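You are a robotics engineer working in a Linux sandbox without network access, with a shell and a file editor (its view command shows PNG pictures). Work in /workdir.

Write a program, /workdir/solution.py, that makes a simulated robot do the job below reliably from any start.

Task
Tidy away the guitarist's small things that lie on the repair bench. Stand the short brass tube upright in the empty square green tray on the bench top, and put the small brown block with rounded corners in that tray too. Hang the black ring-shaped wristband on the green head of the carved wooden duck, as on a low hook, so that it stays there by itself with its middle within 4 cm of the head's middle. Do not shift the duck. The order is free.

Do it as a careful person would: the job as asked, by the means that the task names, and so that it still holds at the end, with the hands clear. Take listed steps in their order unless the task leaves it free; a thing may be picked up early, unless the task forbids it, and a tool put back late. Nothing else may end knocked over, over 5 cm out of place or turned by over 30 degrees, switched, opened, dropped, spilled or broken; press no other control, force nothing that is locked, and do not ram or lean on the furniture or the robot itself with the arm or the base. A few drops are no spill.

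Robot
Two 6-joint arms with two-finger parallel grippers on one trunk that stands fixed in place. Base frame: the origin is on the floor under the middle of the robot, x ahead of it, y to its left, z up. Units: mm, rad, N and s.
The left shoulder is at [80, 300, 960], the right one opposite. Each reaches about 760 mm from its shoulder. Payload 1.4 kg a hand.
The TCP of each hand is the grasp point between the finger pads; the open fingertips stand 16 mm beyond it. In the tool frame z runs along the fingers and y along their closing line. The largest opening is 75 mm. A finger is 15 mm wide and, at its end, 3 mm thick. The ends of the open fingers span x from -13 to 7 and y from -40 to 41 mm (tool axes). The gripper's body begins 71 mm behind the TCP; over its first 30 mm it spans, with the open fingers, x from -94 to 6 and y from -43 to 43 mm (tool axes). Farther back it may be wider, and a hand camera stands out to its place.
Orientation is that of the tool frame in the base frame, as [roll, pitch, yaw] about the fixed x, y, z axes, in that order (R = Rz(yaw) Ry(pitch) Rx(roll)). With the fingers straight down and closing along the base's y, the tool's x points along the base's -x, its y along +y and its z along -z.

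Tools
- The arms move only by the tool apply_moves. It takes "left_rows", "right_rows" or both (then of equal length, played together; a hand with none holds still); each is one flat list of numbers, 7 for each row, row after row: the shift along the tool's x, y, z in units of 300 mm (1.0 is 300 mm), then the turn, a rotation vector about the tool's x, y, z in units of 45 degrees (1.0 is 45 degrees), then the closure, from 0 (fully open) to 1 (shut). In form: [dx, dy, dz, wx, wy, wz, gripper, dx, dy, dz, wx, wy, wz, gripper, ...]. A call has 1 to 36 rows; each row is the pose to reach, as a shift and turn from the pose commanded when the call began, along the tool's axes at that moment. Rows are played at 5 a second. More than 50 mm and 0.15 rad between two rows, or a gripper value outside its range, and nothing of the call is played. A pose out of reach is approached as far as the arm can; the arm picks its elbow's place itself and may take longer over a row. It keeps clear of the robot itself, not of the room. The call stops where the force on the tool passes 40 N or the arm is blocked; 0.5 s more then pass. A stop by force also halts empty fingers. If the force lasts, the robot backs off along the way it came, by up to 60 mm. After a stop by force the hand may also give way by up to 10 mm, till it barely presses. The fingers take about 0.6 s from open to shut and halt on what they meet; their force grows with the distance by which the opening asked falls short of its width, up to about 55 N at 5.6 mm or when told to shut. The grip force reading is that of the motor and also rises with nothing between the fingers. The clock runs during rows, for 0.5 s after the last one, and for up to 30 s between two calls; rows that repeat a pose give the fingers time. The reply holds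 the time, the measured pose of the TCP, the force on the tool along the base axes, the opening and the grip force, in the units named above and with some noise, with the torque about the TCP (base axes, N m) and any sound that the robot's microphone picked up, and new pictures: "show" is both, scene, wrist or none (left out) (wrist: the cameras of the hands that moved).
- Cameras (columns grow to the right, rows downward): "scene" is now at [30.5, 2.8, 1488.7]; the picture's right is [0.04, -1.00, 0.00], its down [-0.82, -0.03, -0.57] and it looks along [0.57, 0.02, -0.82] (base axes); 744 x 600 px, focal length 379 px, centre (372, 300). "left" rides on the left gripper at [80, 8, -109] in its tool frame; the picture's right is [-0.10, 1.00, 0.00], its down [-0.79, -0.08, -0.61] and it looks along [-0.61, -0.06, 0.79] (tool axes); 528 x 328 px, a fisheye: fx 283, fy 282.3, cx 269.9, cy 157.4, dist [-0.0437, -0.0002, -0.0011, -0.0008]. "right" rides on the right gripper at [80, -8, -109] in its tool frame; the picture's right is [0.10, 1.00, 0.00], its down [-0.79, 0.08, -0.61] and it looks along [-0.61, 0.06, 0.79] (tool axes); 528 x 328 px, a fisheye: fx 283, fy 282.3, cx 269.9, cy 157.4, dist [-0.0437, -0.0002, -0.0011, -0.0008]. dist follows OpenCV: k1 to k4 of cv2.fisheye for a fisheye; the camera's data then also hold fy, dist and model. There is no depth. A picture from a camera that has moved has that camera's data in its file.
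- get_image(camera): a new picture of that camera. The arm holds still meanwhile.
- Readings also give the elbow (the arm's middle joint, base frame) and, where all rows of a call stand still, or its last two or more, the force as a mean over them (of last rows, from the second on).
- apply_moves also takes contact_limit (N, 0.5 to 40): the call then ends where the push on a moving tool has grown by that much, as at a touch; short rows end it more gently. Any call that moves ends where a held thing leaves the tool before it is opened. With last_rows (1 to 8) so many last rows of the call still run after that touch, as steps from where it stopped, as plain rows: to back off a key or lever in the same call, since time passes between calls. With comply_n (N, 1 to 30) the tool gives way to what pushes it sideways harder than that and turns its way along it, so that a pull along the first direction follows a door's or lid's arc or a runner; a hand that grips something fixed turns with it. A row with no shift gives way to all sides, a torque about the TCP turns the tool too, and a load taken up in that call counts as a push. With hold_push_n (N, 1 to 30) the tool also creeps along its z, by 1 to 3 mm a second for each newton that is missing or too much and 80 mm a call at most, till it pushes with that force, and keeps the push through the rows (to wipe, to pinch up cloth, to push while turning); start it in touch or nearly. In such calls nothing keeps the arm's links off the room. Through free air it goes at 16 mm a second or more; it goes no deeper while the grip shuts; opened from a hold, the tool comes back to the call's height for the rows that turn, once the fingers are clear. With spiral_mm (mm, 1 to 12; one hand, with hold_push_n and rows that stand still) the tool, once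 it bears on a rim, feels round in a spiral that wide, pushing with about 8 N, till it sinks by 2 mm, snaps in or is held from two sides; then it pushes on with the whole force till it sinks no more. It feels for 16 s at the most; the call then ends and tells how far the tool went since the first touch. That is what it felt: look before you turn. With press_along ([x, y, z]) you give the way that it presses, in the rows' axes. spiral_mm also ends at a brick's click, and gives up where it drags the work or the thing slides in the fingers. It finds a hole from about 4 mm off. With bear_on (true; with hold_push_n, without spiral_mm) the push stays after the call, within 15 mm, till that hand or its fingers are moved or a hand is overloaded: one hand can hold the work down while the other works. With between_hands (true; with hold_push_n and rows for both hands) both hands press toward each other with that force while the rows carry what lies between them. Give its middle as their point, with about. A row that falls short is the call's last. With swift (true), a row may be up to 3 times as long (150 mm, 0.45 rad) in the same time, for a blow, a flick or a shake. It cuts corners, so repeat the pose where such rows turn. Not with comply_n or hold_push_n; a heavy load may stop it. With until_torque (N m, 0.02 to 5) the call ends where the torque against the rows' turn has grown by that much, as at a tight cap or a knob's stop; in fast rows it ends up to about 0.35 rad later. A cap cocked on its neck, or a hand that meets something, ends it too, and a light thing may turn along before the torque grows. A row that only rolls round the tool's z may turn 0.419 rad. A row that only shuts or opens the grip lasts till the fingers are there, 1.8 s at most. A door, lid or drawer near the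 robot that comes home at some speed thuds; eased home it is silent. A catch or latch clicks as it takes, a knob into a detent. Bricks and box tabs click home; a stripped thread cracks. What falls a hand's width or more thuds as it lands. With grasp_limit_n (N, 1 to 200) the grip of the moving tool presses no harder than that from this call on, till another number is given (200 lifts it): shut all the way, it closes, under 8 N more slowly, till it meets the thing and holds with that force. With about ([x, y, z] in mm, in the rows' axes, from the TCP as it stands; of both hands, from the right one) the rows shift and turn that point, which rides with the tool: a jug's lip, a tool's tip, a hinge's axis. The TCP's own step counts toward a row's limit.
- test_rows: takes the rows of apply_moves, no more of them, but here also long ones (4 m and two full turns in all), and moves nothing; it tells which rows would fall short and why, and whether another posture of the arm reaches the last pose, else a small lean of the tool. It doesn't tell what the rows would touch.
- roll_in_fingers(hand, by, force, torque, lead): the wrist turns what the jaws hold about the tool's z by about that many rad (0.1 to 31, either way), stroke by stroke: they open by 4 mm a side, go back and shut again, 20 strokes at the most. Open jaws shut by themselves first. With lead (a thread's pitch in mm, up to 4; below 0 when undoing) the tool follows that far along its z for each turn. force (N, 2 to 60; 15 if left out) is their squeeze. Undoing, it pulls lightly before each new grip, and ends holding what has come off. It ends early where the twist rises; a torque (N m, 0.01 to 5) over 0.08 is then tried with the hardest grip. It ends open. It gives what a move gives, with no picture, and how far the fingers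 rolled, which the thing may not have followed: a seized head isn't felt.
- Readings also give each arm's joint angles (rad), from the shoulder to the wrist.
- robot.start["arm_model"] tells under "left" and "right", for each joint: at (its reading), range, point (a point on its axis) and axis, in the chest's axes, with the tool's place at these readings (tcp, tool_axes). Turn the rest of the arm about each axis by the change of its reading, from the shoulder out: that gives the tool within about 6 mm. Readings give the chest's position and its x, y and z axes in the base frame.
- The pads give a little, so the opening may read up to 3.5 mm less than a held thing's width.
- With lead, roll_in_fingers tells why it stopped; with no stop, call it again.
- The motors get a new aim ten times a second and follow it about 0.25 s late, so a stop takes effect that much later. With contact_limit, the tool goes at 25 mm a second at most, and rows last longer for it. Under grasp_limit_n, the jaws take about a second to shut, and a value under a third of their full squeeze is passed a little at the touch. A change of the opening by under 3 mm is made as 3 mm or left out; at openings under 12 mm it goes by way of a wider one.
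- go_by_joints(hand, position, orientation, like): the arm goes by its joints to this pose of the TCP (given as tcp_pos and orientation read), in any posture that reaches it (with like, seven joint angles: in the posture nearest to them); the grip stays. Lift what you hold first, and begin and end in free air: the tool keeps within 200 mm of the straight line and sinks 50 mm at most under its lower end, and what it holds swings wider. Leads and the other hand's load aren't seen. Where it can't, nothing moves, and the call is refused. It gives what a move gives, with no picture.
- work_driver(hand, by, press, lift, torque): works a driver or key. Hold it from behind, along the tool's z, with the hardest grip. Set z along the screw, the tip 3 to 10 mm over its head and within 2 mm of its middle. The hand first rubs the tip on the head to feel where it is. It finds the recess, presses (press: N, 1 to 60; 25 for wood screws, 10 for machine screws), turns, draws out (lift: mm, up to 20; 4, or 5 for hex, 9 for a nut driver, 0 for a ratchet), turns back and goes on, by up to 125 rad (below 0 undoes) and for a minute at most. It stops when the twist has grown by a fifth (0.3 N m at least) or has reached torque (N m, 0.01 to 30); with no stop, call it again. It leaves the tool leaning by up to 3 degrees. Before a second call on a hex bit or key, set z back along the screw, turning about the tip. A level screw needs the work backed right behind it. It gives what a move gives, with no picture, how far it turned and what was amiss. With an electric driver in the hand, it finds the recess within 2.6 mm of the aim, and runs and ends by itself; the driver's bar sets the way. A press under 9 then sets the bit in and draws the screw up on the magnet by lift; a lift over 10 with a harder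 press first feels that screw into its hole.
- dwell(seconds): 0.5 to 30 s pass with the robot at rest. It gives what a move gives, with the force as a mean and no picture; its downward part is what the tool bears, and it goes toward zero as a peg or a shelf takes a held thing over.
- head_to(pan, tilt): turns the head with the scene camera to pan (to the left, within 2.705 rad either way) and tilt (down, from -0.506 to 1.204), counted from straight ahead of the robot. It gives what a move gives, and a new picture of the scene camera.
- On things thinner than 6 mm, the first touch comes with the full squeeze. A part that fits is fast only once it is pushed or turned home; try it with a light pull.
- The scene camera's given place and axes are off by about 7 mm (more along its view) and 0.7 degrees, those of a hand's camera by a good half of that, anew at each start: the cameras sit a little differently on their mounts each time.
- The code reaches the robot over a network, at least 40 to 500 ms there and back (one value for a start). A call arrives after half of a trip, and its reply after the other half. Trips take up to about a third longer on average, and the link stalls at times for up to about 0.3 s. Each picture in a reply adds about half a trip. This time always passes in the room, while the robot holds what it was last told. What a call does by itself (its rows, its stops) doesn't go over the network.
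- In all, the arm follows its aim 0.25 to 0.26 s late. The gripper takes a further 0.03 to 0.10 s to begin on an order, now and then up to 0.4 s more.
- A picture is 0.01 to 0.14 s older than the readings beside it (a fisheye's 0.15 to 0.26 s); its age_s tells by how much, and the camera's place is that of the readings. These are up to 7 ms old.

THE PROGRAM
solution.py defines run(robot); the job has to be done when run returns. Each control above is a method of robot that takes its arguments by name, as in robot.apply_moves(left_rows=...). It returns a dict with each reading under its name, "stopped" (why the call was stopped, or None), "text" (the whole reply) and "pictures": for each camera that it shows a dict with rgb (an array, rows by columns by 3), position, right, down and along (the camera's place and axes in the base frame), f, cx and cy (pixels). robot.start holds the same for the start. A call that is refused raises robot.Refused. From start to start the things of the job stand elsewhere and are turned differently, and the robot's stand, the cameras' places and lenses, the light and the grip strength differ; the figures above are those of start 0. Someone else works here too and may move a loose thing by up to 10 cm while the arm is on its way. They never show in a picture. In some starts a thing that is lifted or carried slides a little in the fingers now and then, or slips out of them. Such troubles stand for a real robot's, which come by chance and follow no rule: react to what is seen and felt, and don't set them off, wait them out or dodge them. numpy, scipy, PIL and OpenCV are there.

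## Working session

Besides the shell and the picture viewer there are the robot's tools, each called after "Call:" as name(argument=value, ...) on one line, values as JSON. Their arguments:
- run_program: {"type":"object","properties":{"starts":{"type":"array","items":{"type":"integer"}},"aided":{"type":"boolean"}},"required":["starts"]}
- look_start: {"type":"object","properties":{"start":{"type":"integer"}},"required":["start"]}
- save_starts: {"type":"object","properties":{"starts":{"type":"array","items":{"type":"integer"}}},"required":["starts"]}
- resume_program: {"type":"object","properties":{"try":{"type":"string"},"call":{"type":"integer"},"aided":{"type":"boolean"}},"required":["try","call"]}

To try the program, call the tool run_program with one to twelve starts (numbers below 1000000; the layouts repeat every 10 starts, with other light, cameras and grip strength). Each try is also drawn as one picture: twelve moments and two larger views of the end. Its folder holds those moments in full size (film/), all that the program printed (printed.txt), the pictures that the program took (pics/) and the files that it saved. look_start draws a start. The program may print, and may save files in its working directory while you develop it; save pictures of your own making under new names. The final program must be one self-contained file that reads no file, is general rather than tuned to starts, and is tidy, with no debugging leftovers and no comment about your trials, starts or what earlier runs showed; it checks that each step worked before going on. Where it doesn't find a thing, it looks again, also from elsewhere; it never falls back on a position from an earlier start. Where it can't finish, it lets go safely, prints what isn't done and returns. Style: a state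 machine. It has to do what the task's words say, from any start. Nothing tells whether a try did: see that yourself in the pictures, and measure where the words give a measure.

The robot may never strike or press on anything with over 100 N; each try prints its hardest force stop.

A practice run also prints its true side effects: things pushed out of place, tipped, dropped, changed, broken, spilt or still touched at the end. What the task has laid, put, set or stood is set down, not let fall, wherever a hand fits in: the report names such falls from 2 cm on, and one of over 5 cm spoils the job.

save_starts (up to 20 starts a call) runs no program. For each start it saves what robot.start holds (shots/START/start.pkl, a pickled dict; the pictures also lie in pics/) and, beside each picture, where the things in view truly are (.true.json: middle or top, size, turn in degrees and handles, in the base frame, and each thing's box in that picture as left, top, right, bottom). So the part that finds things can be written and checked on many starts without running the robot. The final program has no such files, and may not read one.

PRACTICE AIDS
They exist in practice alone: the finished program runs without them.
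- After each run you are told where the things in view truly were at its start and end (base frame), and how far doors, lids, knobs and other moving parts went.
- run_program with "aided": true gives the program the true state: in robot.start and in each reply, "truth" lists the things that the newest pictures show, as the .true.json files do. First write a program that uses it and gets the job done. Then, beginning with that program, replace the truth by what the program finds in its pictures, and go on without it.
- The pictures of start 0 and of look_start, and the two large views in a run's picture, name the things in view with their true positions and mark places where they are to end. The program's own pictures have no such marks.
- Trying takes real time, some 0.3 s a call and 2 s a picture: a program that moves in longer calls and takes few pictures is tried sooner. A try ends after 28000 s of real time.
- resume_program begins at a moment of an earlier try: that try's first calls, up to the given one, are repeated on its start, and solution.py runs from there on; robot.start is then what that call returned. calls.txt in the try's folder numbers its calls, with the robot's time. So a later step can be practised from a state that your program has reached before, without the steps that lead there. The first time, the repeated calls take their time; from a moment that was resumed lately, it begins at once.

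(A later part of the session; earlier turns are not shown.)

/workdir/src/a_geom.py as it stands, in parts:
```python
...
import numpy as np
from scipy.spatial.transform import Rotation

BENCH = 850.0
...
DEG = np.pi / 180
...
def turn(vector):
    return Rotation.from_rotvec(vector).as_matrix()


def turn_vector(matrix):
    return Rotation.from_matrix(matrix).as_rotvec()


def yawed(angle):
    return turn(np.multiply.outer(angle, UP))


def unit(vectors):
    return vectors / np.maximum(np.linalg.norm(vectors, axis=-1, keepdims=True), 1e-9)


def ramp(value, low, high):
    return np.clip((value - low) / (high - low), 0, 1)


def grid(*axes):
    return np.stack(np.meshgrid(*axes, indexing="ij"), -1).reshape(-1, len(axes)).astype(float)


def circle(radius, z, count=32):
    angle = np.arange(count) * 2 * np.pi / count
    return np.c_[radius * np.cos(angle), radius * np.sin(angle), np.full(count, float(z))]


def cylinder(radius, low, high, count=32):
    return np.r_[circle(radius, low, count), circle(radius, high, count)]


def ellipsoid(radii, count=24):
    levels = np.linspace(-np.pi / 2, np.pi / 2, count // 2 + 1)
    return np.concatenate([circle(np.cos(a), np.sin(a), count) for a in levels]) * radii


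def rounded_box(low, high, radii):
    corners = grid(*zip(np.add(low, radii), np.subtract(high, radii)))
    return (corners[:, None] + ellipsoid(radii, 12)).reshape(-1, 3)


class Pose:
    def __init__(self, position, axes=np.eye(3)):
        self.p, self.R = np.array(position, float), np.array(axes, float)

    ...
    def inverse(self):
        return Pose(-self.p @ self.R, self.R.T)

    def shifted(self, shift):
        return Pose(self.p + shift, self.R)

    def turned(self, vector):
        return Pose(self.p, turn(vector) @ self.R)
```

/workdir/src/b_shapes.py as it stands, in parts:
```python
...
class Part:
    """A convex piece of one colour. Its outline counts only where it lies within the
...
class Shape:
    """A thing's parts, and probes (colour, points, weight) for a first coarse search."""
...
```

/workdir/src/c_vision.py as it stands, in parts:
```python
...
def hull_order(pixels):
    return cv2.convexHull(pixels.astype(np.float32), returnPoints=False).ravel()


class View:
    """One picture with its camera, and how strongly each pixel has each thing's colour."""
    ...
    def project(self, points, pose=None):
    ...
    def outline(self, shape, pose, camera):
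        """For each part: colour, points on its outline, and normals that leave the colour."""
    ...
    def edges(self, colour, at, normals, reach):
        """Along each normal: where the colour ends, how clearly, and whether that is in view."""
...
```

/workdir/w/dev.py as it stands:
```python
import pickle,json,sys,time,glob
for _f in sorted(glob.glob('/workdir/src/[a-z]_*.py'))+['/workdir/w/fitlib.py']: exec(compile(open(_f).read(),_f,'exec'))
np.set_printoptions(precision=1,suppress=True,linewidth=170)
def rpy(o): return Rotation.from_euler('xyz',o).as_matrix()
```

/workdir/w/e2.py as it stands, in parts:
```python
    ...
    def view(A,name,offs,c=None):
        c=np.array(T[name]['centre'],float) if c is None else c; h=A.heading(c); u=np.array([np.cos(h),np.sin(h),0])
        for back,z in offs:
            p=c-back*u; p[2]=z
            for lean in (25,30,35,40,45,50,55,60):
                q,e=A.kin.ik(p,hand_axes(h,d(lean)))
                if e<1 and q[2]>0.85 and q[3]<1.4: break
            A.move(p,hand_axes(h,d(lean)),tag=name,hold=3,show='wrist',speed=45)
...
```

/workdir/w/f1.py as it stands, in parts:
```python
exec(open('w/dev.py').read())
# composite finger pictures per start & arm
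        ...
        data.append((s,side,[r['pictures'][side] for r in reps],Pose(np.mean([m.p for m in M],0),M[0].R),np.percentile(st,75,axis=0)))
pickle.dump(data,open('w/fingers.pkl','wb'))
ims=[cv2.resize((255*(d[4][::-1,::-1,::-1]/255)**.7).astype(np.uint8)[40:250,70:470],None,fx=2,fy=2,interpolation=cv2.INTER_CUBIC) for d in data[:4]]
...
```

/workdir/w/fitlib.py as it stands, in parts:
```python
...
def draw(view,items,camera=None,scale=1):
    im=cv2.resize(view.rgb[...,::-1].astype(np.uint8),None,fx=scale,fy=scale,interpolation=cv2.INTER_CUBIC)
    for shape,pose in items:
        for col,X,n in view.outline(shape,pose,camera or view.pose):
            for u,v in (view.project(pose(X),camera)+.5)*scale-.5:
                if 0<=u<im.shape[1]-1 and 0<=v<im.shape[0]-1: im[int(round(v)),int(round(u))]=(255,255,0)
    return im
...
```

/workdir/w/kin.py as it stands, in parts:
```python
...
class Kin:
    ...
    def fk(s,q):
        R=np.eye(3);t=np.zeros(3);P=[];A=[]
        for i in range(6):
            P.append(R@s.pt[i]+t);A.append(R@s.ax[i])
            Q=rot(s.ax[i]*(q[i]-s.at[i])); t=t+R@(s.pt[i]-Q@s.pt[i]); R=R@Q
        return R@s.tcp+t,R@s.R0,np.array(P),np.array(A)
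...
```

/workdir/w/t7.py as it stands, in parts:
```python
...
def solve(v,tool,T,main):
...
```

View /workdir/w/z.png

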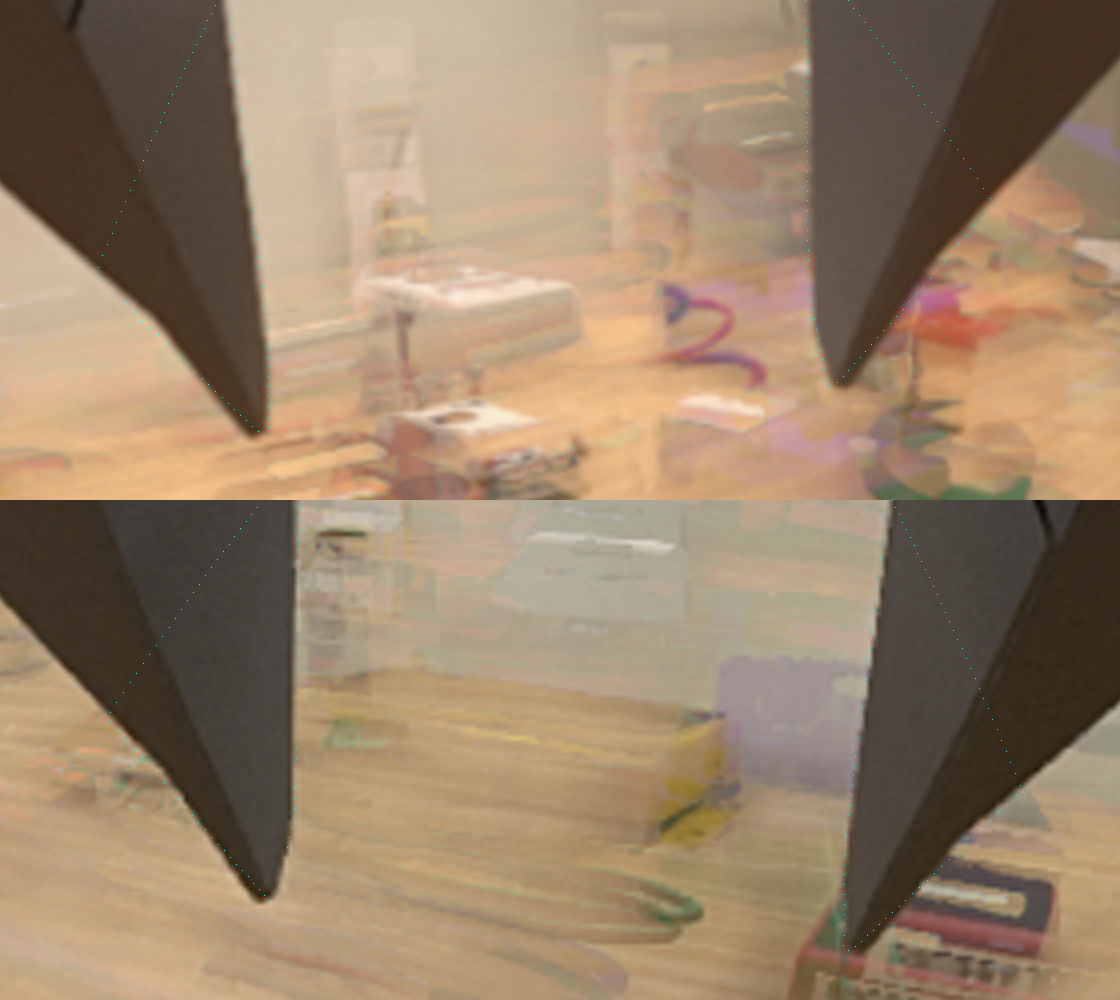

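```bash
cd /workdir; cat > w/f2.py <<'E'
exec(open('w/dev.py').read())
from scipy.optimize import least_squares
data=pickle.load(open('w/fingers.pkl','rb'))
P0=dict(xa=4.,za=16.,xb=-6.,zb=14.5,ya=1.5,xc=-35.,yd=10.,xe=-14.,ze=7.,xf=-10.,yf=6.,zf=0.)
keys=list(P0); p0=np.array(list(P0.values()))
def verts(p):
    g=type('o',(),dict(zip(keys,p)))
    return np.array([[g.xa,0,g.za],[g.xa,g.ya,g.za],[g.xb,0,g.zb],[g.xc,0,-25],[7,g.yd,-25],[g.xe,0,g.ze],[g.xf,g.yf,g.zf]])
def build(p): return Shape([Part('grey',(verts(p)+[0,37.5,0])*[1,sg,1]) for sg in (1,-1)],0)
views=[]
for s,side,pics,M,comp in data:
    pic=dict(pics[0]); pic['rgb']=comp; v=View(pic); v.pose=M; v.rgb=255*(v.rgb/255)**1.5*1.3; views.append(v)
I=Pose([0,0,0]); sig=np.array([2.3]*3+[.25*DEG]*3); n=len(keys); x=np.r_[p0,np.zeros(6*len(views))]
def cam(v,x): return v.pose.shifted(x[:3]*sig[:3]).turned(x[3:]*sig[3:])
def sd(px,poly):
    poly=poly[hull_order(poly)]; e=np.roll(poly,-1,0)-poly; nn=unit(e[:,::-1]*[1,-1]); nn*=np.sign(((poly-poly.mean(0))*nn).sum())
    return ((px[:,None]-poly)*nn).sum(2).max(1)
for it,reach in enumerate((12,8,5,3,2,2)):
    S=build(x[:n]); D=[]
    for vi,v in enumerate(views):
        c=cam(v,x[n+6*vi:][:6])
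        for pi,(col,X,nn) in enumerate(v.outline(S,I,c)):
            k=X[:,2]>-22; X=X[k]; nn=nn[k]; at=v.project(X,c); off,st,fr=v.edges(col,at,nn,reach); D.append((vi,pi,at+off[:,None]*nn,np.sqrt(st)))
    def res(x):
        S=build(x[:n]); C=[cam(v,x[n+6*vi:][:6]) for vi,v in enumerate(views)]
        r=np.concatenate([sd(g,views[vi].project(S.parts[pi].points,C[vi]))*w for vi,pi,g,w in D])/(0.25*reach)
        return np.r_[np.sign(r)*np.sqrt(np.log1p(r*r)),(x[:n]-p0)/3*(10 if it<2 else 1),x[n:]]
    o=least_squares(res,x,max_nfev=6,diff_step=None); x=o.x
    print((np.median(abs(o.fun[:-len(x)]))*0.25*reach).round(2),dict(zip(keys,x[:n].round(1).tolist())))
A=x[n:].reshape(-1,6)*sig; A[:,3:]/=DEG; np.set_printoptions(precision=2)
print(A[::2].mean(0),A[1::2].mean(0),A.std(0)); print(A[:8])
S=build(x[:n])
for v in views: v.rgb=255*(v.rgb/255/1.3)**(1/2.0)
ims=[draw(v,[(S,I)],cam(v,xx),4)[::-1,::-1][550:900,480:1600] for v,xx in list(zip(views,x[n:].reshape(-1,6)))[:2]]
cv2.imwrite('w/z.png',np.vstack(ims)); pickle.dump(A,open('w/mounts.pkl','wb'))
E
time python3 w/f2.py
```

```text
0.29 {'xa': 4.6, 'za': 16.1, 'xb': -6.1, 'zb': 14.7, 'ya': 2.1, 'xc': -35.0, 'yd': 9.8, 'xe': -14.0, 'ze': 7.0, 'xf': -10.0, 'yf': 6.0, 'zf': 0.0}
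0.23 {'xa': 4.7, 'za': 15.9, 'xb': -6.1, 'zb': 14.8, 'ya': 2.4, 'xc': -35.0, 'yd': 9.5, 'xe': -14.1, 'ze': 7.0, 'xf': -10.0, 'yf': 6.0, 'zf': -0.0}
0.17 {'xa': 5.2, 'za': 15.6, 'xb': -5.6, 'zb': 16.3, 'ya': 2.4, 'xc': -35.0, 'yd': 9.4, 'xe': -15.8, 'ze': 5.3, 'xf': -10.0, 'yf': 6.0, 'zf': 0.0}
0.16 {'xa': 4.7, 'za': 15.5, 'xb': -6.0, 'zb': 16.2, 'ya': 2.5, 'xc': -35.4, 'yd': 8.9, 'xe': -16.7, 'ze': 4.7, 'xf': -10.0, 'yf': 6.0, 'zf': 0.0}
0.13 {'xa': 4.2, 'za': 15.4, 'xb': -6.6, 'zb': 16.0, 'ya': 2.6, 'xc': -35.7, 'yd': 8.2, 'xe': -17.8, 'ze': 3.7, 'xf': -10.0, 'yf': 6.0, 'zf': 0.0}
0.12 {'xa': 4.1, 'za': 15.5, 'xb': -6.7, 'zb': 15.9, 'ya': 2.6, 'xc': -35.8, 'yd': 8.1, 'xe': -17.9, 'ze': 3.6, 'xf': -10.0, 'yf': 6.0, 'zf': 0.0}
[-1.04  0.64 -0.05 -0.2  -0.01  0.08] [-1.83  0.87 -0.82  0.2  -0.05 -0.11] [3.88 1.98 3.57 0.3  0.14 0.2 ]
[[-1.02  0.68 -0.4  -0.14  0.04  0.12]
 [-3.76  1.09 -0.39  0.24 -0.01 -0.18]
 [-4.61  1.81  2.04 -0.13 -0.18 -0.06]
 [-1.79  0.11 -1.69  0.12 -0.11  0.04]
 [ 1.69  2.41 -3.79 -0.21 -0.01  0.12]
 [-8.99  0.81  3.88  0.35 -0.34 -0.12]
 [-3.41  0.62  2.66 -0.03 -0.08 -0.05]
 [-0.29  2.31 -0.13  0.26  0.07 -0.18]]
real	0m14.792s
user	0m18.093s
sys	0m0.252s
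```

```bash
cd /workdir
python3 - <<'E'
s=open('src/a_geom.py').read()
s=s.replace("from scipy.spatial.transform import Rotation","from scipy.spatial import ConvexHull\nfrom scipy.spatial.transform import Rotation")
s=s.replace('''def unit(vectors):
    return vectors / np.maximum(np.linalg.norm(vectors, axis=-1, keepdims=True), 1e-9)
''','''def length(vectors):
    return np.linalg.norm(vectors, axis=-1)


def unit(vectors):
    return vectors / np.maximum(length(vectors), 1e-9)[..., None]
''')
s+='''
    def toward(self, other, share):
        return self.shifted(share * (other.p - self.p)).turned(share * turn_vector(other.R @ self.R.T))

    def gap(self, other):
        """Distance and angle to another pose."""
        return length(other.p - self.p), length(turn_vector(other.R @ self.R.T))


class Solid:
    """The convex hull of some points."""

    def __init__(self, points):
        planes = np.unique(ConvexHull(points).equations.round(3), axis=0)
        self.normals, self.offsets = planes[:, :3], planes[:, 3]

    def distance(self, points):
        return (points @ self.normals.T + self.offsets).max(-1)

    def hides(self, eye, points, margin):
        slope = (points - eye) @ self.normals.T + 1e-9
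        cut = (margin - self.normals @ eye - self.offsets) / slope
        enters = np.where(slope < 0, cut, 0).max(-1)
        return enters < np.where(slope > 0, cut, 1).min(-1, initial=1)
'''
open('src/a_geom.py','w').write(s)
E
cat > src/b_shapes.py <<'E'


# ---------------------------------------------------------------- shapes

class Part:
    """A convex piece of one colour. Its outline counts only where it lies within the
    parts `within` and outside the parts `without`; a hole has the colour outside it."""

    def __init__(self, colour, points, hole=False, within=(), without=()):
        self.colour, self.points = colour, np.asarray(points, float)
        self.hole, self.within, self.without = hole, within, without


class Shape:
    """A thing's parts (for outlines), probes (colour, points, weight; for coarse searches),
    solids (for hiding and clearance) and rests (height of its origin, axes, yaws to try)."""

    def __init__(self, parts, probes=(), solids=(), rests=()):
        self.parts, self.probes, self.rests = parts, probes, rests
        self.solids = [Solid(points) for points in solids]


def solid_probes(colour, points, margin=8.0):
    points = points[np.linspace(0, len(points) - 1, 23).astype(int)]
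    middle = (points.min(0) + points.max(0)) / 2
    spokes = points - middle
    return [(colour, middle + np.r_[spokes * 0.75, spokes[::3] * 0.3], 1.0),
            (colour, points + margin * unit(spokes), -0.8)]


def rest(height, tip=(0, 0, 0), span=1, step=20):
    return height, turn(np.multiply(tip, DEG)), np.arange(0, span, step) * DEG


TUBE_RADIUS, TUBE_LENGTH = 12.5, 60.0
BLOCK_SIZE = np.array([50.0, 35.0, 30.0])
BAND_RADIUS, BAND_BORE, BAND_WIDTH = 33.9, 31.7, 14.0
TRAY_INNER, TRAY_HEIGHT, TRAY_FLOOR = 60.0, 50.0, 3.0
HEAD_RADII, HEAD_HEIGHT = np.array([28.7, 19.2, 21.8]), 115.3

TUBE_SKIN = cylinder(TUBE_RADIUS, -TUBE_LENGTH / 2, TUBE_LENGTH / 2 - 1)
BLOCK_SKIN = rounded_box([-25, -17.5, -8.6], [25, 17.5, 15], [5.8, 5.8, 5.8])
TRAY_SKIN = np.r_[rounded_box([-65.6, -65.6, 23], [65.6, 65.6, 23], [7.4, 7.4, 0]),
                  rounded_box([-63.2, -63.2, -25], [63.2, 63.2, -25], [7.4, 7.4, 0])]
TRAY_WALLS = [grid([TRAY_INNER + 1, 65], [-65, 65], [-25, 25]) @ yawed(a * DEG) for a in (0, 90, 180, 270)]
BAND_WALL = grid([BAND_BORE, BAND_RADIUS], [-8.8, 8.8], [-BAND_WIDTH / 2, BAND_WIDTH / 2])
HEAD_SKIN = ellipsoid(HEAD_RADII)
NECK_SKIN = cylinder(14.4, -50, -10, 16) + [3.6, 0, 0]
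BILL_SKIN = np.r_[grid([-26], [-9.7, 9.7], [-8.5, -0.7]), grid([-61], [-9, 9], [-14.6, -12.5])]
BODY_SKIN = np.r_[grid([-28], [-15, 15], [-95, -65]), grid([15, 100], [-45, 45], [-100, -65]),
                  grid([5, 100], [-20, 20], [-HEAD_HEIGHT, -45]), [[162, 0, -35]]]

SHAPES = {
    "tray": Shape([Part("green", TRAY_SKIN)], solid_probes("green", TRAY_SKIN, 20), TRAY_WALLS,
                  [rest(TRAY_HEIGHT / 2, span=90, step=15)]),
    "duck": Shape(
        [Part("green", HEAD_SKIN, without=[1, 2]), Part("green", NECK_SKIN, without=[0, 2]),
         Part("brass", BILL_SKIN, without=[0])],
        solid_probes("green", HEAD_SKIN) + [("brass", grid([-56, -46, -36], [-4, 4], [-8]), 0.7),
                                            ("brown", grid([50, 75, 100], [-20, 0, 20], [-65]), 0.5)],
        [ellipsoid(HEAD_RADII, 12), NECK_SKIN, BILL_SKIN, BODY_SKIN], [rest(HEAD_HEIGHT, span=360)]),
    "band": Shape(
        [Part("black", cylinder(BAND_RADIUS, -BAND_WIDTH / 2, BAND_WIDTH / 2, 48)),
         Part("black", circle(BAND_BORE, BAND_WIDTH / 2, 48), hole=True, within=[2]),
         Part("black", circle(BAND_BORE, -BAND_WIDTH / 2, 48), hole=True, within=[1])],
        [("black", circle(BAND_BORE + 1, 0, 24), 1.0),
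         ("black", np.r_[circle(48, 0, 16), circle(8, 0, 8)], -0.8)],
        [BAND_WALL @ yawed(a * DEG) for a in range(0, 360, 30)], [rest(BAND_WIDTH / 2)]),
    "block": Shape([Part("brown", BLOCK_SKIN)], solid_probes("brown", BLOCK_SKIN),
                   [grid(*np.outer(BLOCK_SIZE, [-0.5, 0.5]))],
                   [rest(15, span=180), rest(15, (180, 0, 0), 180), rest(17.5, (90, 0, 0), 360),
                    rest(25, (0, 90, 0), 360)]),
    "tube": Shape([Part("brass", TUBE_SKIN)], solid_probes("brass", TUBE_SKIN),
                  [cylinder(TUBE_RADIUS, -TUBE_LENGTH / 2, TUBE_LENGTH / 2, 12)],
                  [rest(TUBE_LENGTH / 2), rest(TUBE_RADIUS, (0, 90, 0), 180, 15)]),
}

OPEN = 75.0
FINGER_TIP = np.array([[5.5, 0, 16], [5.5, 2.6, 16], [-5.3, 0, 16.3], [-16.5, 0, 4],
                       [-34.4, 0, -24.6], [8.4, 8.1, -24.6]])
FINGER = np.r_[FINGER_TIP, [[8.4, 22, -55], [8.4, 22, -70], [8.4, 0, -70], [-60, 0, -70]]]
FINGER_SOLID = Solid(FINGER)


def finger_poses(opening):
    return [Pose([0, side * opening / 2, 0], np.diag([1, side, 1])) for side in (1, -1)]


OPEN_TIPS = Shape([Part("grey", pose(FINGER_TIP)) for pose in finger_poses(OPEN)])
E
cat > src/c_vision.py <<'E'


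# ---------------------------------------------------------------- vision

def enclosed(points, polygon):
    """Which image points lie within a convex polygon."""
    edges = np.roll(polygon, -1, 0) - polygon
    spokes = points[:, None] - polygon
    sides = edges[:, 0] * spokes[..., 1] - edges[:, 1] * spokes[..., 0]
    return (sides >= 0).all(1) | (sides <= 0).all(1)


def sample(image, pixels):
    flat = pixels.reshape(-1, 2).astype(np.float32)
    padded = np.resize(flat, (len(flat) // 1024 + 1, 1024, 2))
    values = cv2.remap(image, padded, None, cv2.INTER_LINEAR).reshape(-1, *image.shape[2:])
    return values[:len(flat)].reshape(*pixels.shape[:-1], *image.shape[2:])


def camera_pose(picture):
    axes = np.array([picture["right"], picture["down"], picture["along"]], float).T
    return Pose(picture["position"], Rotation.from_matrix(axes).as_matrix())


class Match:
    """A shape's pose in a picture, how well its visible outline lies on edges of its colour,
    and the share of the outline that is visible."""

    def __init__(self, pose, quality, visible):
        self.pose, self.quality, self.visible = pose, quality, visible


class View:
    """One picture with its camera, and how strongly each pixel has each thing's colour."""

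    def __init__(self, picture, camera):
        self.camera = camera
        self.focal = np.array([picture["f"], picture.get("fy", picture["f"])])
        self.centre = np.array([picture["cx"], picture["cy"]]) - 0.5
        self.fisheye = picture.get("dist")
        rgb = picture["rgb"].astype(np.float32)
        self.light = 330 * (rgb / 255) ** 1.5
        self.colours = self.classify(rgb)
        self.inside = np.ones(rgb.shape[:2], np.float32)
        self.uncovered = self.inside.copy()
        self.screens = []

    def project(self, points, camera=None):
        local = (camera or self.camera).inverse()(points)
        if self.fisheye is None:
            return local[..., :2] / np.maximum(local[..., 2:], 1) * self.focal + self.centre
        angle = np.minimum(np.arctan2(length(local[..., :2]), local[..., 2]), 1.6)
        radius = angle * np.polyval([*self.fisheye[::-1], 1], angle ** 2)
        return unit(local[..., :2]) * radius[..., None] * self.focal + self.centre

    def classify(self, rgb):
        """Colours are judged against the bench's wood, which takes out light and cast."""
        smooth = cv2.GaussianBlur(rgb, (0, 0), 0.6) + 6
        red, green, blue = np.log(smooth).transpose(2, 0, 1)
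        tones = np.dstack([np.log(smooth.mean(2)), red - green, green - blue])
        wood = sample(tones, self.project(grid(np.arange(430, 760, 6), np.arange(-400, 400, 6), [BENCH])))
        wood = wood[(abs(wood[:, 1] - 0.3) < 0.25) & (abs(wood[:, 2] - 0.45) < 0.35)]
        if len(wood) > 20:
            wood = np.median(wood[wood[:, 0] >= np.median(wood[:, 0])], axis=0)
        else:
            wood = np.array([5.0, 0.23, 0.38], np.float32)
        light, warm, yellow = (tones - wood).transpose(2, 0, 1)
        return {
            "green": ramp(-warm, 0.08, 0.25) * ramp(yellow - warm, 0.03, 0.2),
            "brass": ramp(yellow, 0.2, 0.55) * ramp(warm, -0.35, -0.15),
            "brown": (ramp(warm - yellow, 0.03, 0.16) * ramp(-light, 0.08, 0.3)
                      * ramp(warm, -0.03, 0.07) * ramp(yellow, -0.55, -0.35)),
            "black": ramp(-light, 0.5, 1.4),
            "grey": ramp(-light, 0.3, 0.9),
        }

    def add_fingers(self, tool, opening):
        """Fingers hide what is behind them, and nothing black shows in front of them."""
        for pose in finger_poses(opening):
            self.screens.append((FINGER_SOLID, self.camera.inverse() @ tool @ pose))
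            corners = cv2.convexHull(self.project((tool @ pose)(FINGER)).round().astype(np.int32))
            cv2.fillConvexPoly(self.uncovered, corners, 0)
            cv2.polylines(self.uncovered, [corners], True, 0, 4)
        self.colours["black"] *= self.uncovered

    def hidden(self, points, camera, others):
        screens = [(solid, camera @ pose) for solid, pose in self.screens]
        screens += [(solid, pose) for shape, pose in others for solid in shape.solids]
        hidden = np.zeros(len(points), bool)
        for solid, pose in screens:
            hidden |= solid.hides(pose.inverse()(camera.p), pose.inverse()(points), 1.0)
        return hidden

    def probe(self, shape, placed):
        """How well the probes meet their colours; `placed` takes their points to pixels."""
        return sum(weight * sample(self.colours[colour], placed(points)).mean(-1)
                   for colour, points, weight in shape.probes)

    def candidates(self, shape, positions, rotations, count):
        """The poses, well apart, whose probes meet their colours best."""
        colour, points, _ = shape.probes[0]
        near = cv2.dilate(self.colours[colour], np.ones((5, 5)))
        met = sample(near, self.project(positions[:, None] + points[::4] @ rotations[0].T))
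        positions = positions[met.mean(1) > 0.15]
        if not len(positions):
            return []
        scores = np.array([self.probe(shape, lambda points: self.project(positions[:, None] + points @ R.T))
                           for R in rotations])
        best, poses = scores.max(0), []
        while len(poses) < count and best.max() > 0.1:
            index = best.argmax()
            poses.append(Pose(positions[index], rotations[scores[:, index].argmax()]))
            best[length(positions - positions[index]) < 20] = 0
        return poses

    def outline(self, shape, pose, camera):
        """For each part: colour, points on its outline, and normals that leave the colour."""
        pixels = [self.project(pose(part.points), camera) for part in shape.parts]
        orders = [cv2.convexHull(each.astype(np.float32), returnPoints=False).ravel() for each in pixels]
        polygons = [each[order] for each, order in zip(pixels, orders)]
        for part, order, polygon in zip(shape.parts, orders, polygons):
            edges = np.roll(polygon, -1, 0) - polygon
            lengths = length(edges) + 1e-9
            ends = np.cumsum(lengths)
            count = int(np.clip(ends[-1] / 2.5, 16, 150))
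            along = (np.arange(count) + 0.5) / count * ends[-1]
            edge = np.searchsorted(ends, along)
            left = ((ends[edge] - along) / lengths[edge])[:, None]
            corners = part.points[order]
            points = corners[edge] * left + np.roll(corners, -1, 0)[edge] * (1 - left)
            at = polygon[edge] + edges[edge] * (1 - left)
            normals = unit(edges[edge][:, ::-1] * [1, -1])
            normals *= np.sign(((at - polygon.mean(0)) * normals).sum()) * (-1 if part.hole else 1)
            keep = np.ones(count, bool)
            for other in part.within:
                keep &= enclosed(at, polygons[other])
            for other in part.without:
                keep &= ~enclosed(at, polygons[other])
            if keep.any():
                yield part.colour, points[keep], normals[keep]

    def edges(self, colour, at, normals, reach):
        """Along each normal: where the colour ends, how clearly, and whether that is in view."""
        steps = np.arange(-reach - 3, reach + 3.1, 0.5)
        pixels = at[:, None] + steps[:, None] * normals[:, None]
        profile = cv2.blur(sample(self.colours[colour], pixels), (3, 1))
        free = sample(self.uncovered if colour == "black" else self.inside, pixels)
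        free = cv2.erode(free, np.ones((1, 9)))[:, 4:-4] > 0.99
        strength = np.maximum(profile[:, :-8] - profile[:, 8:], 0) * free
        light = sample(self.light, pixels)
        contrast = length(light[:, 2:-6] - light[:, 6:-2])
        steps = steps[4:-4]
        best = (strength * (contrast + 5) * np.exp(-0.5 * (steps / reach) ** 2)).argmax(1)
        weight = (strength > 0.02) * contrast ** 3 * (abs(steps - steps[best, None]) < 1.6) + 1e-9
        offset = (weight * steps).sum(1) / weight.sum(1)
        return offset, strength[np.arange(len(at)), best], free[:, len(steps) // 2]

    def trace(self, shape, pose, camera, others, reach):
        """Rows of outline point, normal, edge pixel and strength, and the match they make."""
        rows = []
        for colour, points, normals in self.outline(shape, pose, camera):
            at = self.project(pose(points), camera)
            offset, strength, free = self.edges(colour, at, normals, reach)
            rows.append(np.c_[points, normals, at + offset[:, None] * normals, strength, offset, free])
        rows = np.concatenate(rows)
        seen = (rows[:, 9] > 0) & ~self.hidden(pose(rows[:, :3]), camera, others)
        quality = (rows[seen, 7] * np.exp(-0.5 * (rows[seen, 8] / 1.5) ** 2)).sum() / (seen.sum() + 3)
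        return rows[seen, :8], Match(pose, quality, seen.mean())

    def fit(self, items, reaches, camera_spread=np.zeros(6), others=()):
        """Moves the items (shape, pose, spread) and the camera till outlines lie on edges. A spread
        holds the expected errors along and about the base axes. Gives camera and matches."""
        spread = np.concatenate([camera_spread] + [each for _, _, each in items])
        free = np.flatnonzero(spread)
        starts = [self.camera] + [pose for _, pose, _ in items]
        change = np.zeros(len(spread))

        def poses(change):
            steps = (change * spread).reshape(-1, 2, 3)
            return [pose.shifted(shift).turned(angle) for pose, (shift, angle) in zip(starts, steps)]

        def traces(reach):
            camera, *moved = poses(change)
            placed = [(item[0], pose) for item, pose in zip(items, moved)]
            return [self.trace(*each, camera, placed[:i] + placed[i + 1:] + list(others), reach)
                    for i, each in enumerate(placed)]

        def misses(change, tables):
            camera, *moved = poses(change)
            return np.concatenate([((self.project(pose(rows[:, :3]), camera) - rows[:, 5:7]) * rows[:, 3:5]).sum(1)
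                                   for pose, rows in zip(moved, tables)])

        for reach in reaches:
            tables = [rows for rows, _ in traces(reach)]
            strength = np.concatenate(tables)[:, 7]
            miss = misses(change, tables)
            slope = np.array([misses(change + step, tables) - miss
                              for step in 1e-3 * np.eye(len(change))[free]]) * 1e3
            for _ in range(2):
                weight = strength / (1 + (miss / (0.4 * reach)) ** 2) / (0.6 * reach) ** 2
                step = np.linalg.solve((slope * weight) @ slope.T + np.eye(len(free)),
                                       slope @ (weight * miss) + change[free])
                change[free] -= step
                miss = miss - step @ slope
        return poses(change)[0], [match for _, match in traces(2)]
E
cat > w/fitlib.py <<'E'
def draw(view,rgb,items,camera=None,scale=1,others=True):
    camera=camera or view.camera
    im=cv2.resize(np.ascontiguousarray(rgb[...,::-1]),None,fx=scale,fy=scale,interpolation=cv2.INTER_CUBIC)
    for i,(shape,pose) in enumerate(items):
        for col,X,n in view.outline(shape,pose,camera):
            hid=view.hidden(pose(X),camera,items[:i]+items[i+1:])
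            for (u,v),h in zip((view.project(pose(X),camera)+.5)*scale-.5,hid):
                if 0<=u<im.shape[1]-2 and 0<=v<im.shape[0]-2: im[int(round(v)):int(round(v))+(scale>1)+1,int(round(u))]=(255,0,255) if h else (255,255,0)
    return im
NAMES={'brass slide':'tube','green tested tray':'tray','felt waxing block':'block','wristband':'band','carved duck':'duck'}
def truth(things):
    out={}
    for t in things:
        if t['name'] in NAMES and 'centre' in t:
            n=NAMES[t['name']]; P=Pose(t['centre'],yawed(t['yaw']*DEG))
            if n=='duck': P=Pose(P([-49.2,0,HEAD_HEIGHT-68]),P.R)
            out[n]=P
    return out
def tool_of(rep,side): return Pose(rep[side+'_tcp_pos'],rpy(rep[side+'_orientation']))
E
cat > w/f3.py <<'E'
exec(open('w/dev.py').read())
exec(open('w/kin.py').read())
KEY={'felt waxing block':'block','brass slide':'tube','green tested tray':'tray','duck':'duck','wristband':'band'}
def calib(pic,tool):
    v=View(pic,camera_pose(pic))
    cam,m=v.fit([(OPEN_TIPS,tool,np.zeros(6))],(20,14,9,6,4,2,2),np.r_[[4.]*3,[.3*DEG]*3])
    return tool.inverse()@cam,m[0].quality
def aim(v,T,span):
    g=grid(*[np.arange(-span,span+.1,.6)]*2,np.arange(-span/2,span/2+.1,span/4))*DEG; Q=turn(g); I=Pose([0,0,0])
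    sc=sum(v.probe(SHAPES[n],lambda pts:v.project((v.camera.inverse()@P)(pts)@Q,I)) for n,P in T.items())
    v.camera=Pose(v.camera.p,v.camera.R@Q[sc.argmax()])
res=[]; np.set_printoptions(precision=1)
for s in (10,11,12,13,14,5,6,7,8,9):
    log=pickle.load(open(f'runs/004_start{s}/log.pkl','rb')); T={}
    for side in ('right','left'):
        M=[calib(l[4]['pictures'][side],tool_of(l[4],side)) for l in log if l[0] in KEY and l[1]==side]
        mp=np.array([m[0].p for m in M]); mount=M[np.argsort(mp[:,0])[len(M)//2]][0]
        print(s,side,'mount',mount.p,'sd',mp.std(0).round(2),'q',min(m[1] for m in M).round(2),end=' ')
        qs=[]; t0=time.time()
        for l in log:
            T.update(truth(l[4].get('truth',[])))
            if l[0] not in KEY or l[1]!=side: continue
            rep=l[4]; tool=tool_of(rep,side); v=View(rep['pictures'][side],tool@mount); v.add_fingers(tool,75)
            aim(v,T,12); cam,m=v.fit([(SHAPES[n],P,np.zeros(6)) for n,P in T.items()],(14,10,7,5,3,2,2),np.r_[[12.]*3,[3*DEG]*3])
            vis=[a for a in m if a.visible>.3]; qs.append(f'{len(vis)}:{min(a.quality for a in vis):.2f}')
            res.append((s,side,l[0],tool,cam@mount.inverse(),mount,np.array(rep[side+'_joint angles'])[[0,1,3,4,5,6]],Kin(log[0][4],side),len(vis),min(a.quality for a in vis)))
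        print(' '.join(qs),round((time.time()-t0)/len(qs),1))
pickle.dump([r[:7]+r[8:] for r in res],open('w/solved2.pkl','wb'))
E
time python3 w/f3.py
```

```text
10 right mount [  77.6   -6.4 -108.9] sd [0.1 0.1 0.3] q 0.26 4:0.61 4:0.55 4:0.66 2:0.70 3:0.74 3:0.76 0.3
10 left mount [  80.3    7.4 -109.6] sd [0.1 0.2 0.2] q 0.41 4:0.57 5:0.67 3:0.74 4:0.76 4:0.70 4:0.74 0.3
11 right mount [  79.4   -8.5 -110.5] sd [0.1 0.1 0.2] q 0.42 4:0.62 4:0.46 5:0.48 5:0.43 4:0.46 4:0.42 0.3
11 left mount [  77.6    9.1 -108.5] sd [0.1 0.1 0.2] q 0.45 5:0.59 5:0.52 2:0.52 4:0.48 4:0.45 3:0.28 0.3
12 right mount [  72.1   -7.4 -105.4] sd [0.1 0.1 0.2] q 0.44 4:0.65 4:0.64 2:0.64 1:0.71 4:0.57 3:0.78 0.4
12 left mount [  83.8    9.2 -113.3] sd [0.1 0.1 0.2] q 0.39 5:0.62 5:0.64 4:0.75 4:0.71 4:0.72 4:0.72 0.3
13 right mount [  81.5   -6.4 -109.1] sd [0.1 0.1 0.3] q 0.32 5:0.54 4:0.45 4:0.58 3:0.67 2:0.80 3:0.66 0.3
13 left mount [  79.2    8.8 -107.6] sd [0.1 0.2 0.2] q 0.37 5:0.55 5:0.65 4:0.68 4:0.77 4:0.69 4:0.77 0.3
14 right mount [  80.2   -6.7 -110. ] sd [0.1 0.1 0.2] q 0.41 5:0.61 5:0.52 4:0.59 4:0.57 4:0.70 3:0.73 0.3
14 left mount [  82.    10.8 -118.6] sd [0.1 0.1 0.1] q 0.38 5:0.63 5:0.70 4:0.71 4:0.72 4:0.72 4:0.71 0.3
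5 right mount [  79.7   -9.9 -112.1] sd [0.1 0.1 0.3] q 0.38 5:0.56 4:0.52 3:0.65 3:0.68 3:0.71 2:0.79 0.3
5 left mount [  78.9    8.2 -105.8] sd [0.1 0.1 0.1] q 0.39 5:0.58 5:0.63 4:0.60 4:0.65 4:0.58 4:0.63 0.3
6 right mount [  88.8   -7.4 -113.2] sd [0.1 0.1 0.1] q 0.4 5:0.54 5:0.54 5:0.58 5:0.54 4:0.54 3:0.71 0.3
6 left mount [  77.3    6.8 -110.1] sd [0.  0.1 0.1] q 0.41 5:0.63 5:0.76 3:0.70 4:0.79 4:0.79 3:0.75 0.3
7 right mount [  86.1   -5.  -109.8] sd [0.1 0.1 0.3] q 0.3 5:0.52 4:0.48 4:0.61 4:0.66 3:0.74 3:0.79 0.3
7 left mount [  83.6    3.1 -110.6] sd [0.1 0.1 0.1] q 0.47 5:0.61 5:0.63 4:0.66 4:0.64 4:0.61 4:0.69 0.3
8 right mount [  73.9   -7.2 -109.3] sd [0.1 0.1 0.3] q 0.28 4:0.46 4:0.42 4:0.46 5:0.50 4:0.46 3:0.83 0.3
8 left mount [  85.3   11.4 -109.8] sd [0.1 0.1 0.2] q 0.46 5:0.52 5:0.61 3:0.66 3:0.73 3:0.81 4:0.42 0.3
9 right mount [  76.3   -6.4 -108.6] sd [1.1 0.2 1.6] q 0.21 5:0.60 4:0.59 4:0.66 4:0.65 3:0.70 3:0.80 0.3
9 left mount [  78.9    6.  -101.8] sd [0.1 0.2 0.1] q 0.45 5:0.61 5:0.67 4:0.58 4:0.75 4:0.71 4:0.62 0.3
real	0m41.721s
user	0m38.791s
sys	0m3.839s
```

```bash
cd /workdir; cat > w/f4.py <<'E'
exec(open('w/dev.py').read())
exec(open('w/kin.py').read())
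res=pickle.load(open('w/solved2.pkl','rb')); E={k:[] for k in('tool','cam','joint','joint+')}
np.set_printoptions(precision=2); offs=[]
for s in (10,11,12,13,14,5,6,7,8,9):
    log=pickle.load(open(f'runs/004_start{s}/log.pkl','rb'))
    for side in ('right','left'):
        K=Kin(log[0][4],side); R=[r for r in res if r[0]==s and r[1]==side and r[7]>=3 and r[8]>.4]
        def jac(r):
            p,Rm,P,A=K.fk(r[6]); return np.vstack([np.cross(A,p-P).T,A.T])
        def err(a,b): return np.r_[a.p-b.p,turn_vector(a.R@b.R.T)]
        def jtrue(r,d):
            a=K.fk(r[6]); b=K.fk(r[6]+d[:6]); return (Pose(*b[:2])@Pose(*a[:2]).inverse()@r[3]).shifted(d[6:] if len(d)>6 else 0)
        def jfit(r,n):
            d=np.zeros(n); sg=np.r_[[2*DEG]*6,[5]*3][:n]; W=1/np.r_[[.5]*3,[.2*DEG]*3]
            for it in range(4):
                J=np.c_[jac(r),np.eye(6)[:,:3]][:,:n]*sg*W[:,None]; e=err(r[4],jtrue(r,d))*W
                d+=sg*np.linalg.solve(J.T@J+np.eye(n),J.T@e-d/sg)
            return d
        D=np.array([jfit(r,6) for r in R])/DEG; offs.append(D.mean(0))
        if s in(10,11,12,13): print(s,side,D.mean(0),D.std(0))
        for a,b in zip(R,R[1:]):
            same=a[2]==b[2]
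            E['tool'].append(np.r_[same,err(b[3]@a[3].inverse()@a[4],b[4])])
            ca,cb,ta=a[3]@a[5],b[3]@b[5],a[4]@a[5]
            E['cam'].append(np.r_[same,err(Pose(cb.p+ta.p-ca.p,cb.R@ca.R.T@ta.R)@a[5].inverse(),b[4])])
            E['joint'].append(np.r_[same,err(jtrue(b,jfit(a,6)),b[4])]); E['joint+'].append(np.r_[same,err(jtrue(b,jfit(a,9)),b[4])])
for k,e in E.items():
    e=np.array(e); e[:,4:]/=DEG
    print(k,'same',np.sqrt((e[e[:,0]==1,1:]**2).mean(0)),'other',np.sqrt((e[e[:,0]==0,1:]**2).mean(0)))
print(np.mean(offs,0),np.std(offs,0))
E
python3 w/f4.py
```

```text
10 right [-0.18  2.93 -4.    4.56  0.92  0.98] [0.45 0.36 1.04 0.6  0.36 0.49]
10 left [ 0.09  0.21 -0.62  1.45  0.6   2.13] [0.12 0.22 0.51 0.27 0.1  0.16]
11 right [ 0.84 -3.49  4.92 -3.85  1.22 -0.72] [0.2  0.49 1.04 0.64 0.14 0.23]
11 left [ 1.25 -3.87  4.78 -4.21  2.08  1.81] [0.26 0.29 1.02 0.62 0.17 0.1 ]
12 right [ 0.57 -1.72  2.31 -1.42  1.4   0.98] [0.07 0.26 0.83 0.43 0.24 0.17]
12 left [-0.08  1.97 -2.97  3.66  0.88  1.08] [0.09 0.23 0.47 0.3  0.13 0.09]
13 right [-1.61  4.4  -5.66  6.91 -0.93  2.3 ] [0.72 0.8  1.86 1.1  0.34 0.58]
13 left [ 0.5  -0.59  0.35 -0.04  0.83 -0.73] [0.21 0.24 0.44 0.26 0.29 0.12]
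tool same [0.88 0.98 1.02 0.11 0.23 0.16] other [1.35 3.34 2.7  0.32 0.31 0.32]
cam same [0.89 0.98 1.03 0.11 0.23 0.16] other [1.45 3.11 2.87 0.32 0.31 0.32]
joint same [0.98 0.91 1.97 0.13 0.28 0.15] other [1.74 3.39 2.34 0.32 0.32 0.32]
joint+ same [1.07 0.94 1.33 0.11 0.24 0.16] other [1.55 2.67 1.84 0.31 0.3  0.32]
[ 0.07 -0.04 -0.17  0.9   0.57  0.66] [0.72 2.67 3.49 3.49 1.04 1.69]
```

```bash
cd /workdir; cat > src/d_arm.py <<'E'


# ---------------------------------------------------------------- arms

class Trouble(Exception):
    """A step did not go as planned."""


def hand_axes(heading, lean):
    """The fingers lean from straight down towards the heading, and close across it."""
    return yawed(heading) @ turn([0, -lean, 0]) @ np.diag([-1.0, 1.0, -1.0])


class Chain:
    """An arm's kinematics as its motors read it, for many postures at once."""

    def __init__(self, start, side):
        model, chest = start["arm_model"][side], np.array(start["chest position"])
        moving = np.ptp(model["range"], axis=1) > 0
        self.zero, self.limits, points, axes = (
            np.array(model[key])[moving] for key in ("at", "range", "point", "axis"))
        self.points, self.axes = points + chest, unit(axes)
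        self.tool = Pose(model["tcp"] + chest, Rotation.from_matrix(np.transpose(model["tool_axes"])).as_matrix())

    def forward(self, angles):
        """The tool's positions and axes, and each joint's point and axis."""
        R, shift, points, axes = np.eye(3)[None].repeat(len(angles), 0), 0, [], []
        for point, axis, change in zip(self.points, self.axes, (angles - self.zero).T):
            points.append(R @ point + shift)
            axes.append(R @ axis)
            R = R @ turn(change[:, None] * axis)
            shift = points[-1] - R @ point
        return R @ self.tool.p + shift, R @ self.tool.R, np.stack(points, 1), np.stack(axes, 1)

    def solve(self, goals):
        """For each goal: how far the joints stay from their limits and from a stretched elbow
        (negative when out of reach), and the joints' points."""
        positions, rotations = np.array([g.p for g in goals]), np.array([g.R for g in goals])
        angles = np.tile(self.zero, (len(goals), 1))
        for _ in range(20):
            p, R, points, axes = self.forward(angles)
            miss = np.c_[(positions - p) / 200, turn_vector(rotations @ R.transpose(0, 2, 1))]
            slope = np.concatenate([np.cross(axes, p[:, None] - points) / 200, axes], 2)
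            step = np.linalg.solve(slope @ slope.transpose(0, 2, 1) + 1e-3 * np.eye(6), slope @ miss[..., None])
            angles += step[..., 0] * np.minimum(1, 0.4 / abs(step).max(1))
        spare = np.minimum(angles - self.limits[:, 0], self.limits[:, 1] - angles)
        spare[:, 2] = (angles[:, 2] - 0.5) / 2
        return spare.min(1) - 10 * length(miss), points


class Arm:
    """Moves one hand. `slack` takes the tool as read to the tool as it truly stands, `mount` is
    the camera in the tool frame, and `grip` is the held thing in the tool frame."""

    def __init__(self, robot, side):
        self.robot, self.side = robot, side
        self.outward = 1 if side == "left" else -1
        self.chain = Chain(robot.start, side)
        self.slack, self.mount, self.calibrated = Pose(np.zeros(3)), None, False
        self.closure, self.held, self.grip = 0.0, None, None
        self.note(robot.start)

    def note(self, reply):
        axes = Rotation.from_euler("xyz", reply[f"{self.side}_orientation"]).as_matrix()
        self.reading = Pose(reply[f"{self.side}_tcp_pos"], axes)
        self.opening = reply[f"{self.side}_grip_width"]
        self.force = np.array(reply[f"{self.side}_ft_force"])
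        return reply

    @property
    def tool(self):
        return self.reading @ self.slack

    def heading(self, point):
        x, y, _ = point - self.chain.points[0]
        return np.arctan2(y, x)

    def reach(self, goals):
        return self.chain.solve([goal @ self.slack.inverse() for goal in goals])

    def play(self, poses, **options):
        """Plays true tool poses as rows; tells why they were stopped, if they were."""
        rows = []
        for pose in poses:
            step = self.reading.inverse() @ pose @ self.slack.inverse()
            rows += [*step.p / 300, *turn_vector(step.R) / (45 * DEG), self.closure]
        reply = self.robot.apply_moves(**{f"{self.side}_rows": [float(x) for x in rows]}, **options)
        return self.note(reply)["stopped"]

    def move(self, *goals, pace=30.0, **options):
        """Goes through the goals on straight lines, at `pace` mm a row."""
        poses = [self.tool]
        for goal in goals:
            start = poses[-1]
            distance, angle = start.gap(goal)
            count = int(max(distance / pace, angle / (0.003 * pace))) + 1
            poses += [start.toward(goal, (i + 1) / count) for i in range(count)]
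        poses = poses[1:] + poses[-1:]
        for first in range(0, len(poses), 36):
            stopped = self.play(poses[first:first + 36], **options)
            if stopped:
                return stopped
        return None

    def picture(self):
        return self.note(self.robot.get_image(camera=self.side))["pictures"][self.side]

    def calibrate_mount(self, picture):
        """Finds the camera's place on the hand from the outline of the open fingers."""
        view = View(picture, camera_pose(picture))
        camera, (match,) = view.fit([(OPEN_TIPS, self.tool, np.zeros(6))], (20, 14, 9, 6, 4, 2, 2),
                                    np.repeat([4, 0.3 * DEG], 3))
        return self.tool.inverse() @ camera, match.quality
E
cat > w/x1.py <<'E'
import pickle
LOG=open('log.txt','w'); np.set_printoptions(precision=1,suppress=True,linewidth=170)
def say(*a): print(*a,file=LOG,flush=True)
def aim(v,T,span):
    g=grid(*[np.arange(-span,span+.1,.6)]*2,np.arange(-span/2,span/2+.1,span/4))*DEG; Q=turn(g); I=Pose([0,0,0])
    sc=sum(v.probe(SHAPES[n],lambda pts:v.project((v.camera.inverse()@P)(pts)@Q,I)) for n,P in T.items())
    v.camera=Pose(v.camera.p,v.camera.R@Q[sc.argmax()])
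T={}; PICS=[]
def look(A,tag,skip=()):
    rep=A.robot.get_image(camera=A.side); A.note(rep); pic=rep['pictures'][A.side]; T.update(truth(rep['truth']))
    first=A.mount is None
    if first: A.mount,q=A.calibrate_mount(pic)
    v=View(pic,A.tool@A.mount); v.add_fingers(A.tool,A.opening); TT={n:P for n,P in T.items() if n not in skip}
    if first: aim(v,TT,12)
    old=A.tool
    cam,m=v.fit([(SHAPES[n],P,np.zeros(6)) for n,P in TT.items()],(14,10,7,5,3,2,2),np.repeat([12,3*DEG] if first else [3,.5*DEG],3))
    A.slack=A.reading.inverse()@cam@A.mount.inverse()
    say('look',tag,A.tool.p,'d',A.tool.p-old.p,turn_vector(A.tool.R@old.R.T)/DEG,' '.join(f'{n}:{a.quality:.2f}' for n,a in zip(TT,m) if a.visible>.2))
    PICS.append((tag,A.side,rep,A.tool,A.mount,dict(T))); pickle.dump(PICS,open('pics.pkl','wb'))
    return rep
def go(A,G,tag,n=1,**kw):
    for i in range(n):
        st=A.move(G,**kw); say(tag,i,'err',A.tool.p-G.p,turn_vector(A.tool.R@G.R.T)/DEG,'F',A.force,'w',A.opening,st)
def tr(rep,name): return [(t['centre'],t['size'],t['yaw'],t['tilt']) for t in rep['truth'] if t['name']==name and 'centre' in t]
def run(robot):
    T.update(truth(robot.start['truth'])); A=Arm(robot,'left')
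    A.move(A.tool.shifted([-15,0,170]))
    b=T['band'].p; h=A.heading(b); R=hand_axes(h,48*DEG); u=yawed(h)[:,0]
    go(A,Pose(b-u*70+[0,0,170],R),'over'); look(A,'first')
    def G(): return Pose(T['band'].p-u*6+[0,0,9],R)
    go(A,G().shifted(-u*30+[0,0,70]),'hover',3); look(A,'hover')
    go(A,G().shifted([0,0,22]),'near',4,pace=15); look(A,'near')
    go(A,G().shifted([0,0,22]),'near2',2,pace=15)
    go(A,G(),'at',3,pace=8); look(A,'at')
    A.closure=1.0
    for lim in (3,):
        A.play([A.tool]*8,grasp_limit_n=lim); say('grip',lim,A.opening); rep=look(A,'gripped',['band']); say(tr(rep,'wristband'),rep['left_finger_force'])
    go(A,G().shifted([0,0,40]),'lift',2,pace=15); rep=look(A,'lifted',['band']); say(tr(rep,'wristband'))
    for lim in (6,12,25):
        A.play([A.tool]*8,grasp_limit_n=lim); say('grip',lim,A.opening); rep=look(A,'gripped',['band']); say(tr(rep,'wristband'),rep['left_finger_force'])
E
cat > w/mk.sh <<'E'
#!/bin/bash
cd /workdir; cat src/[a-z]_*.py w/fitlib.py "$@" > solution.py
E
chmod +x w/mk.sh; w/mk.sh w/x1.py
```

```text
(no output)
```

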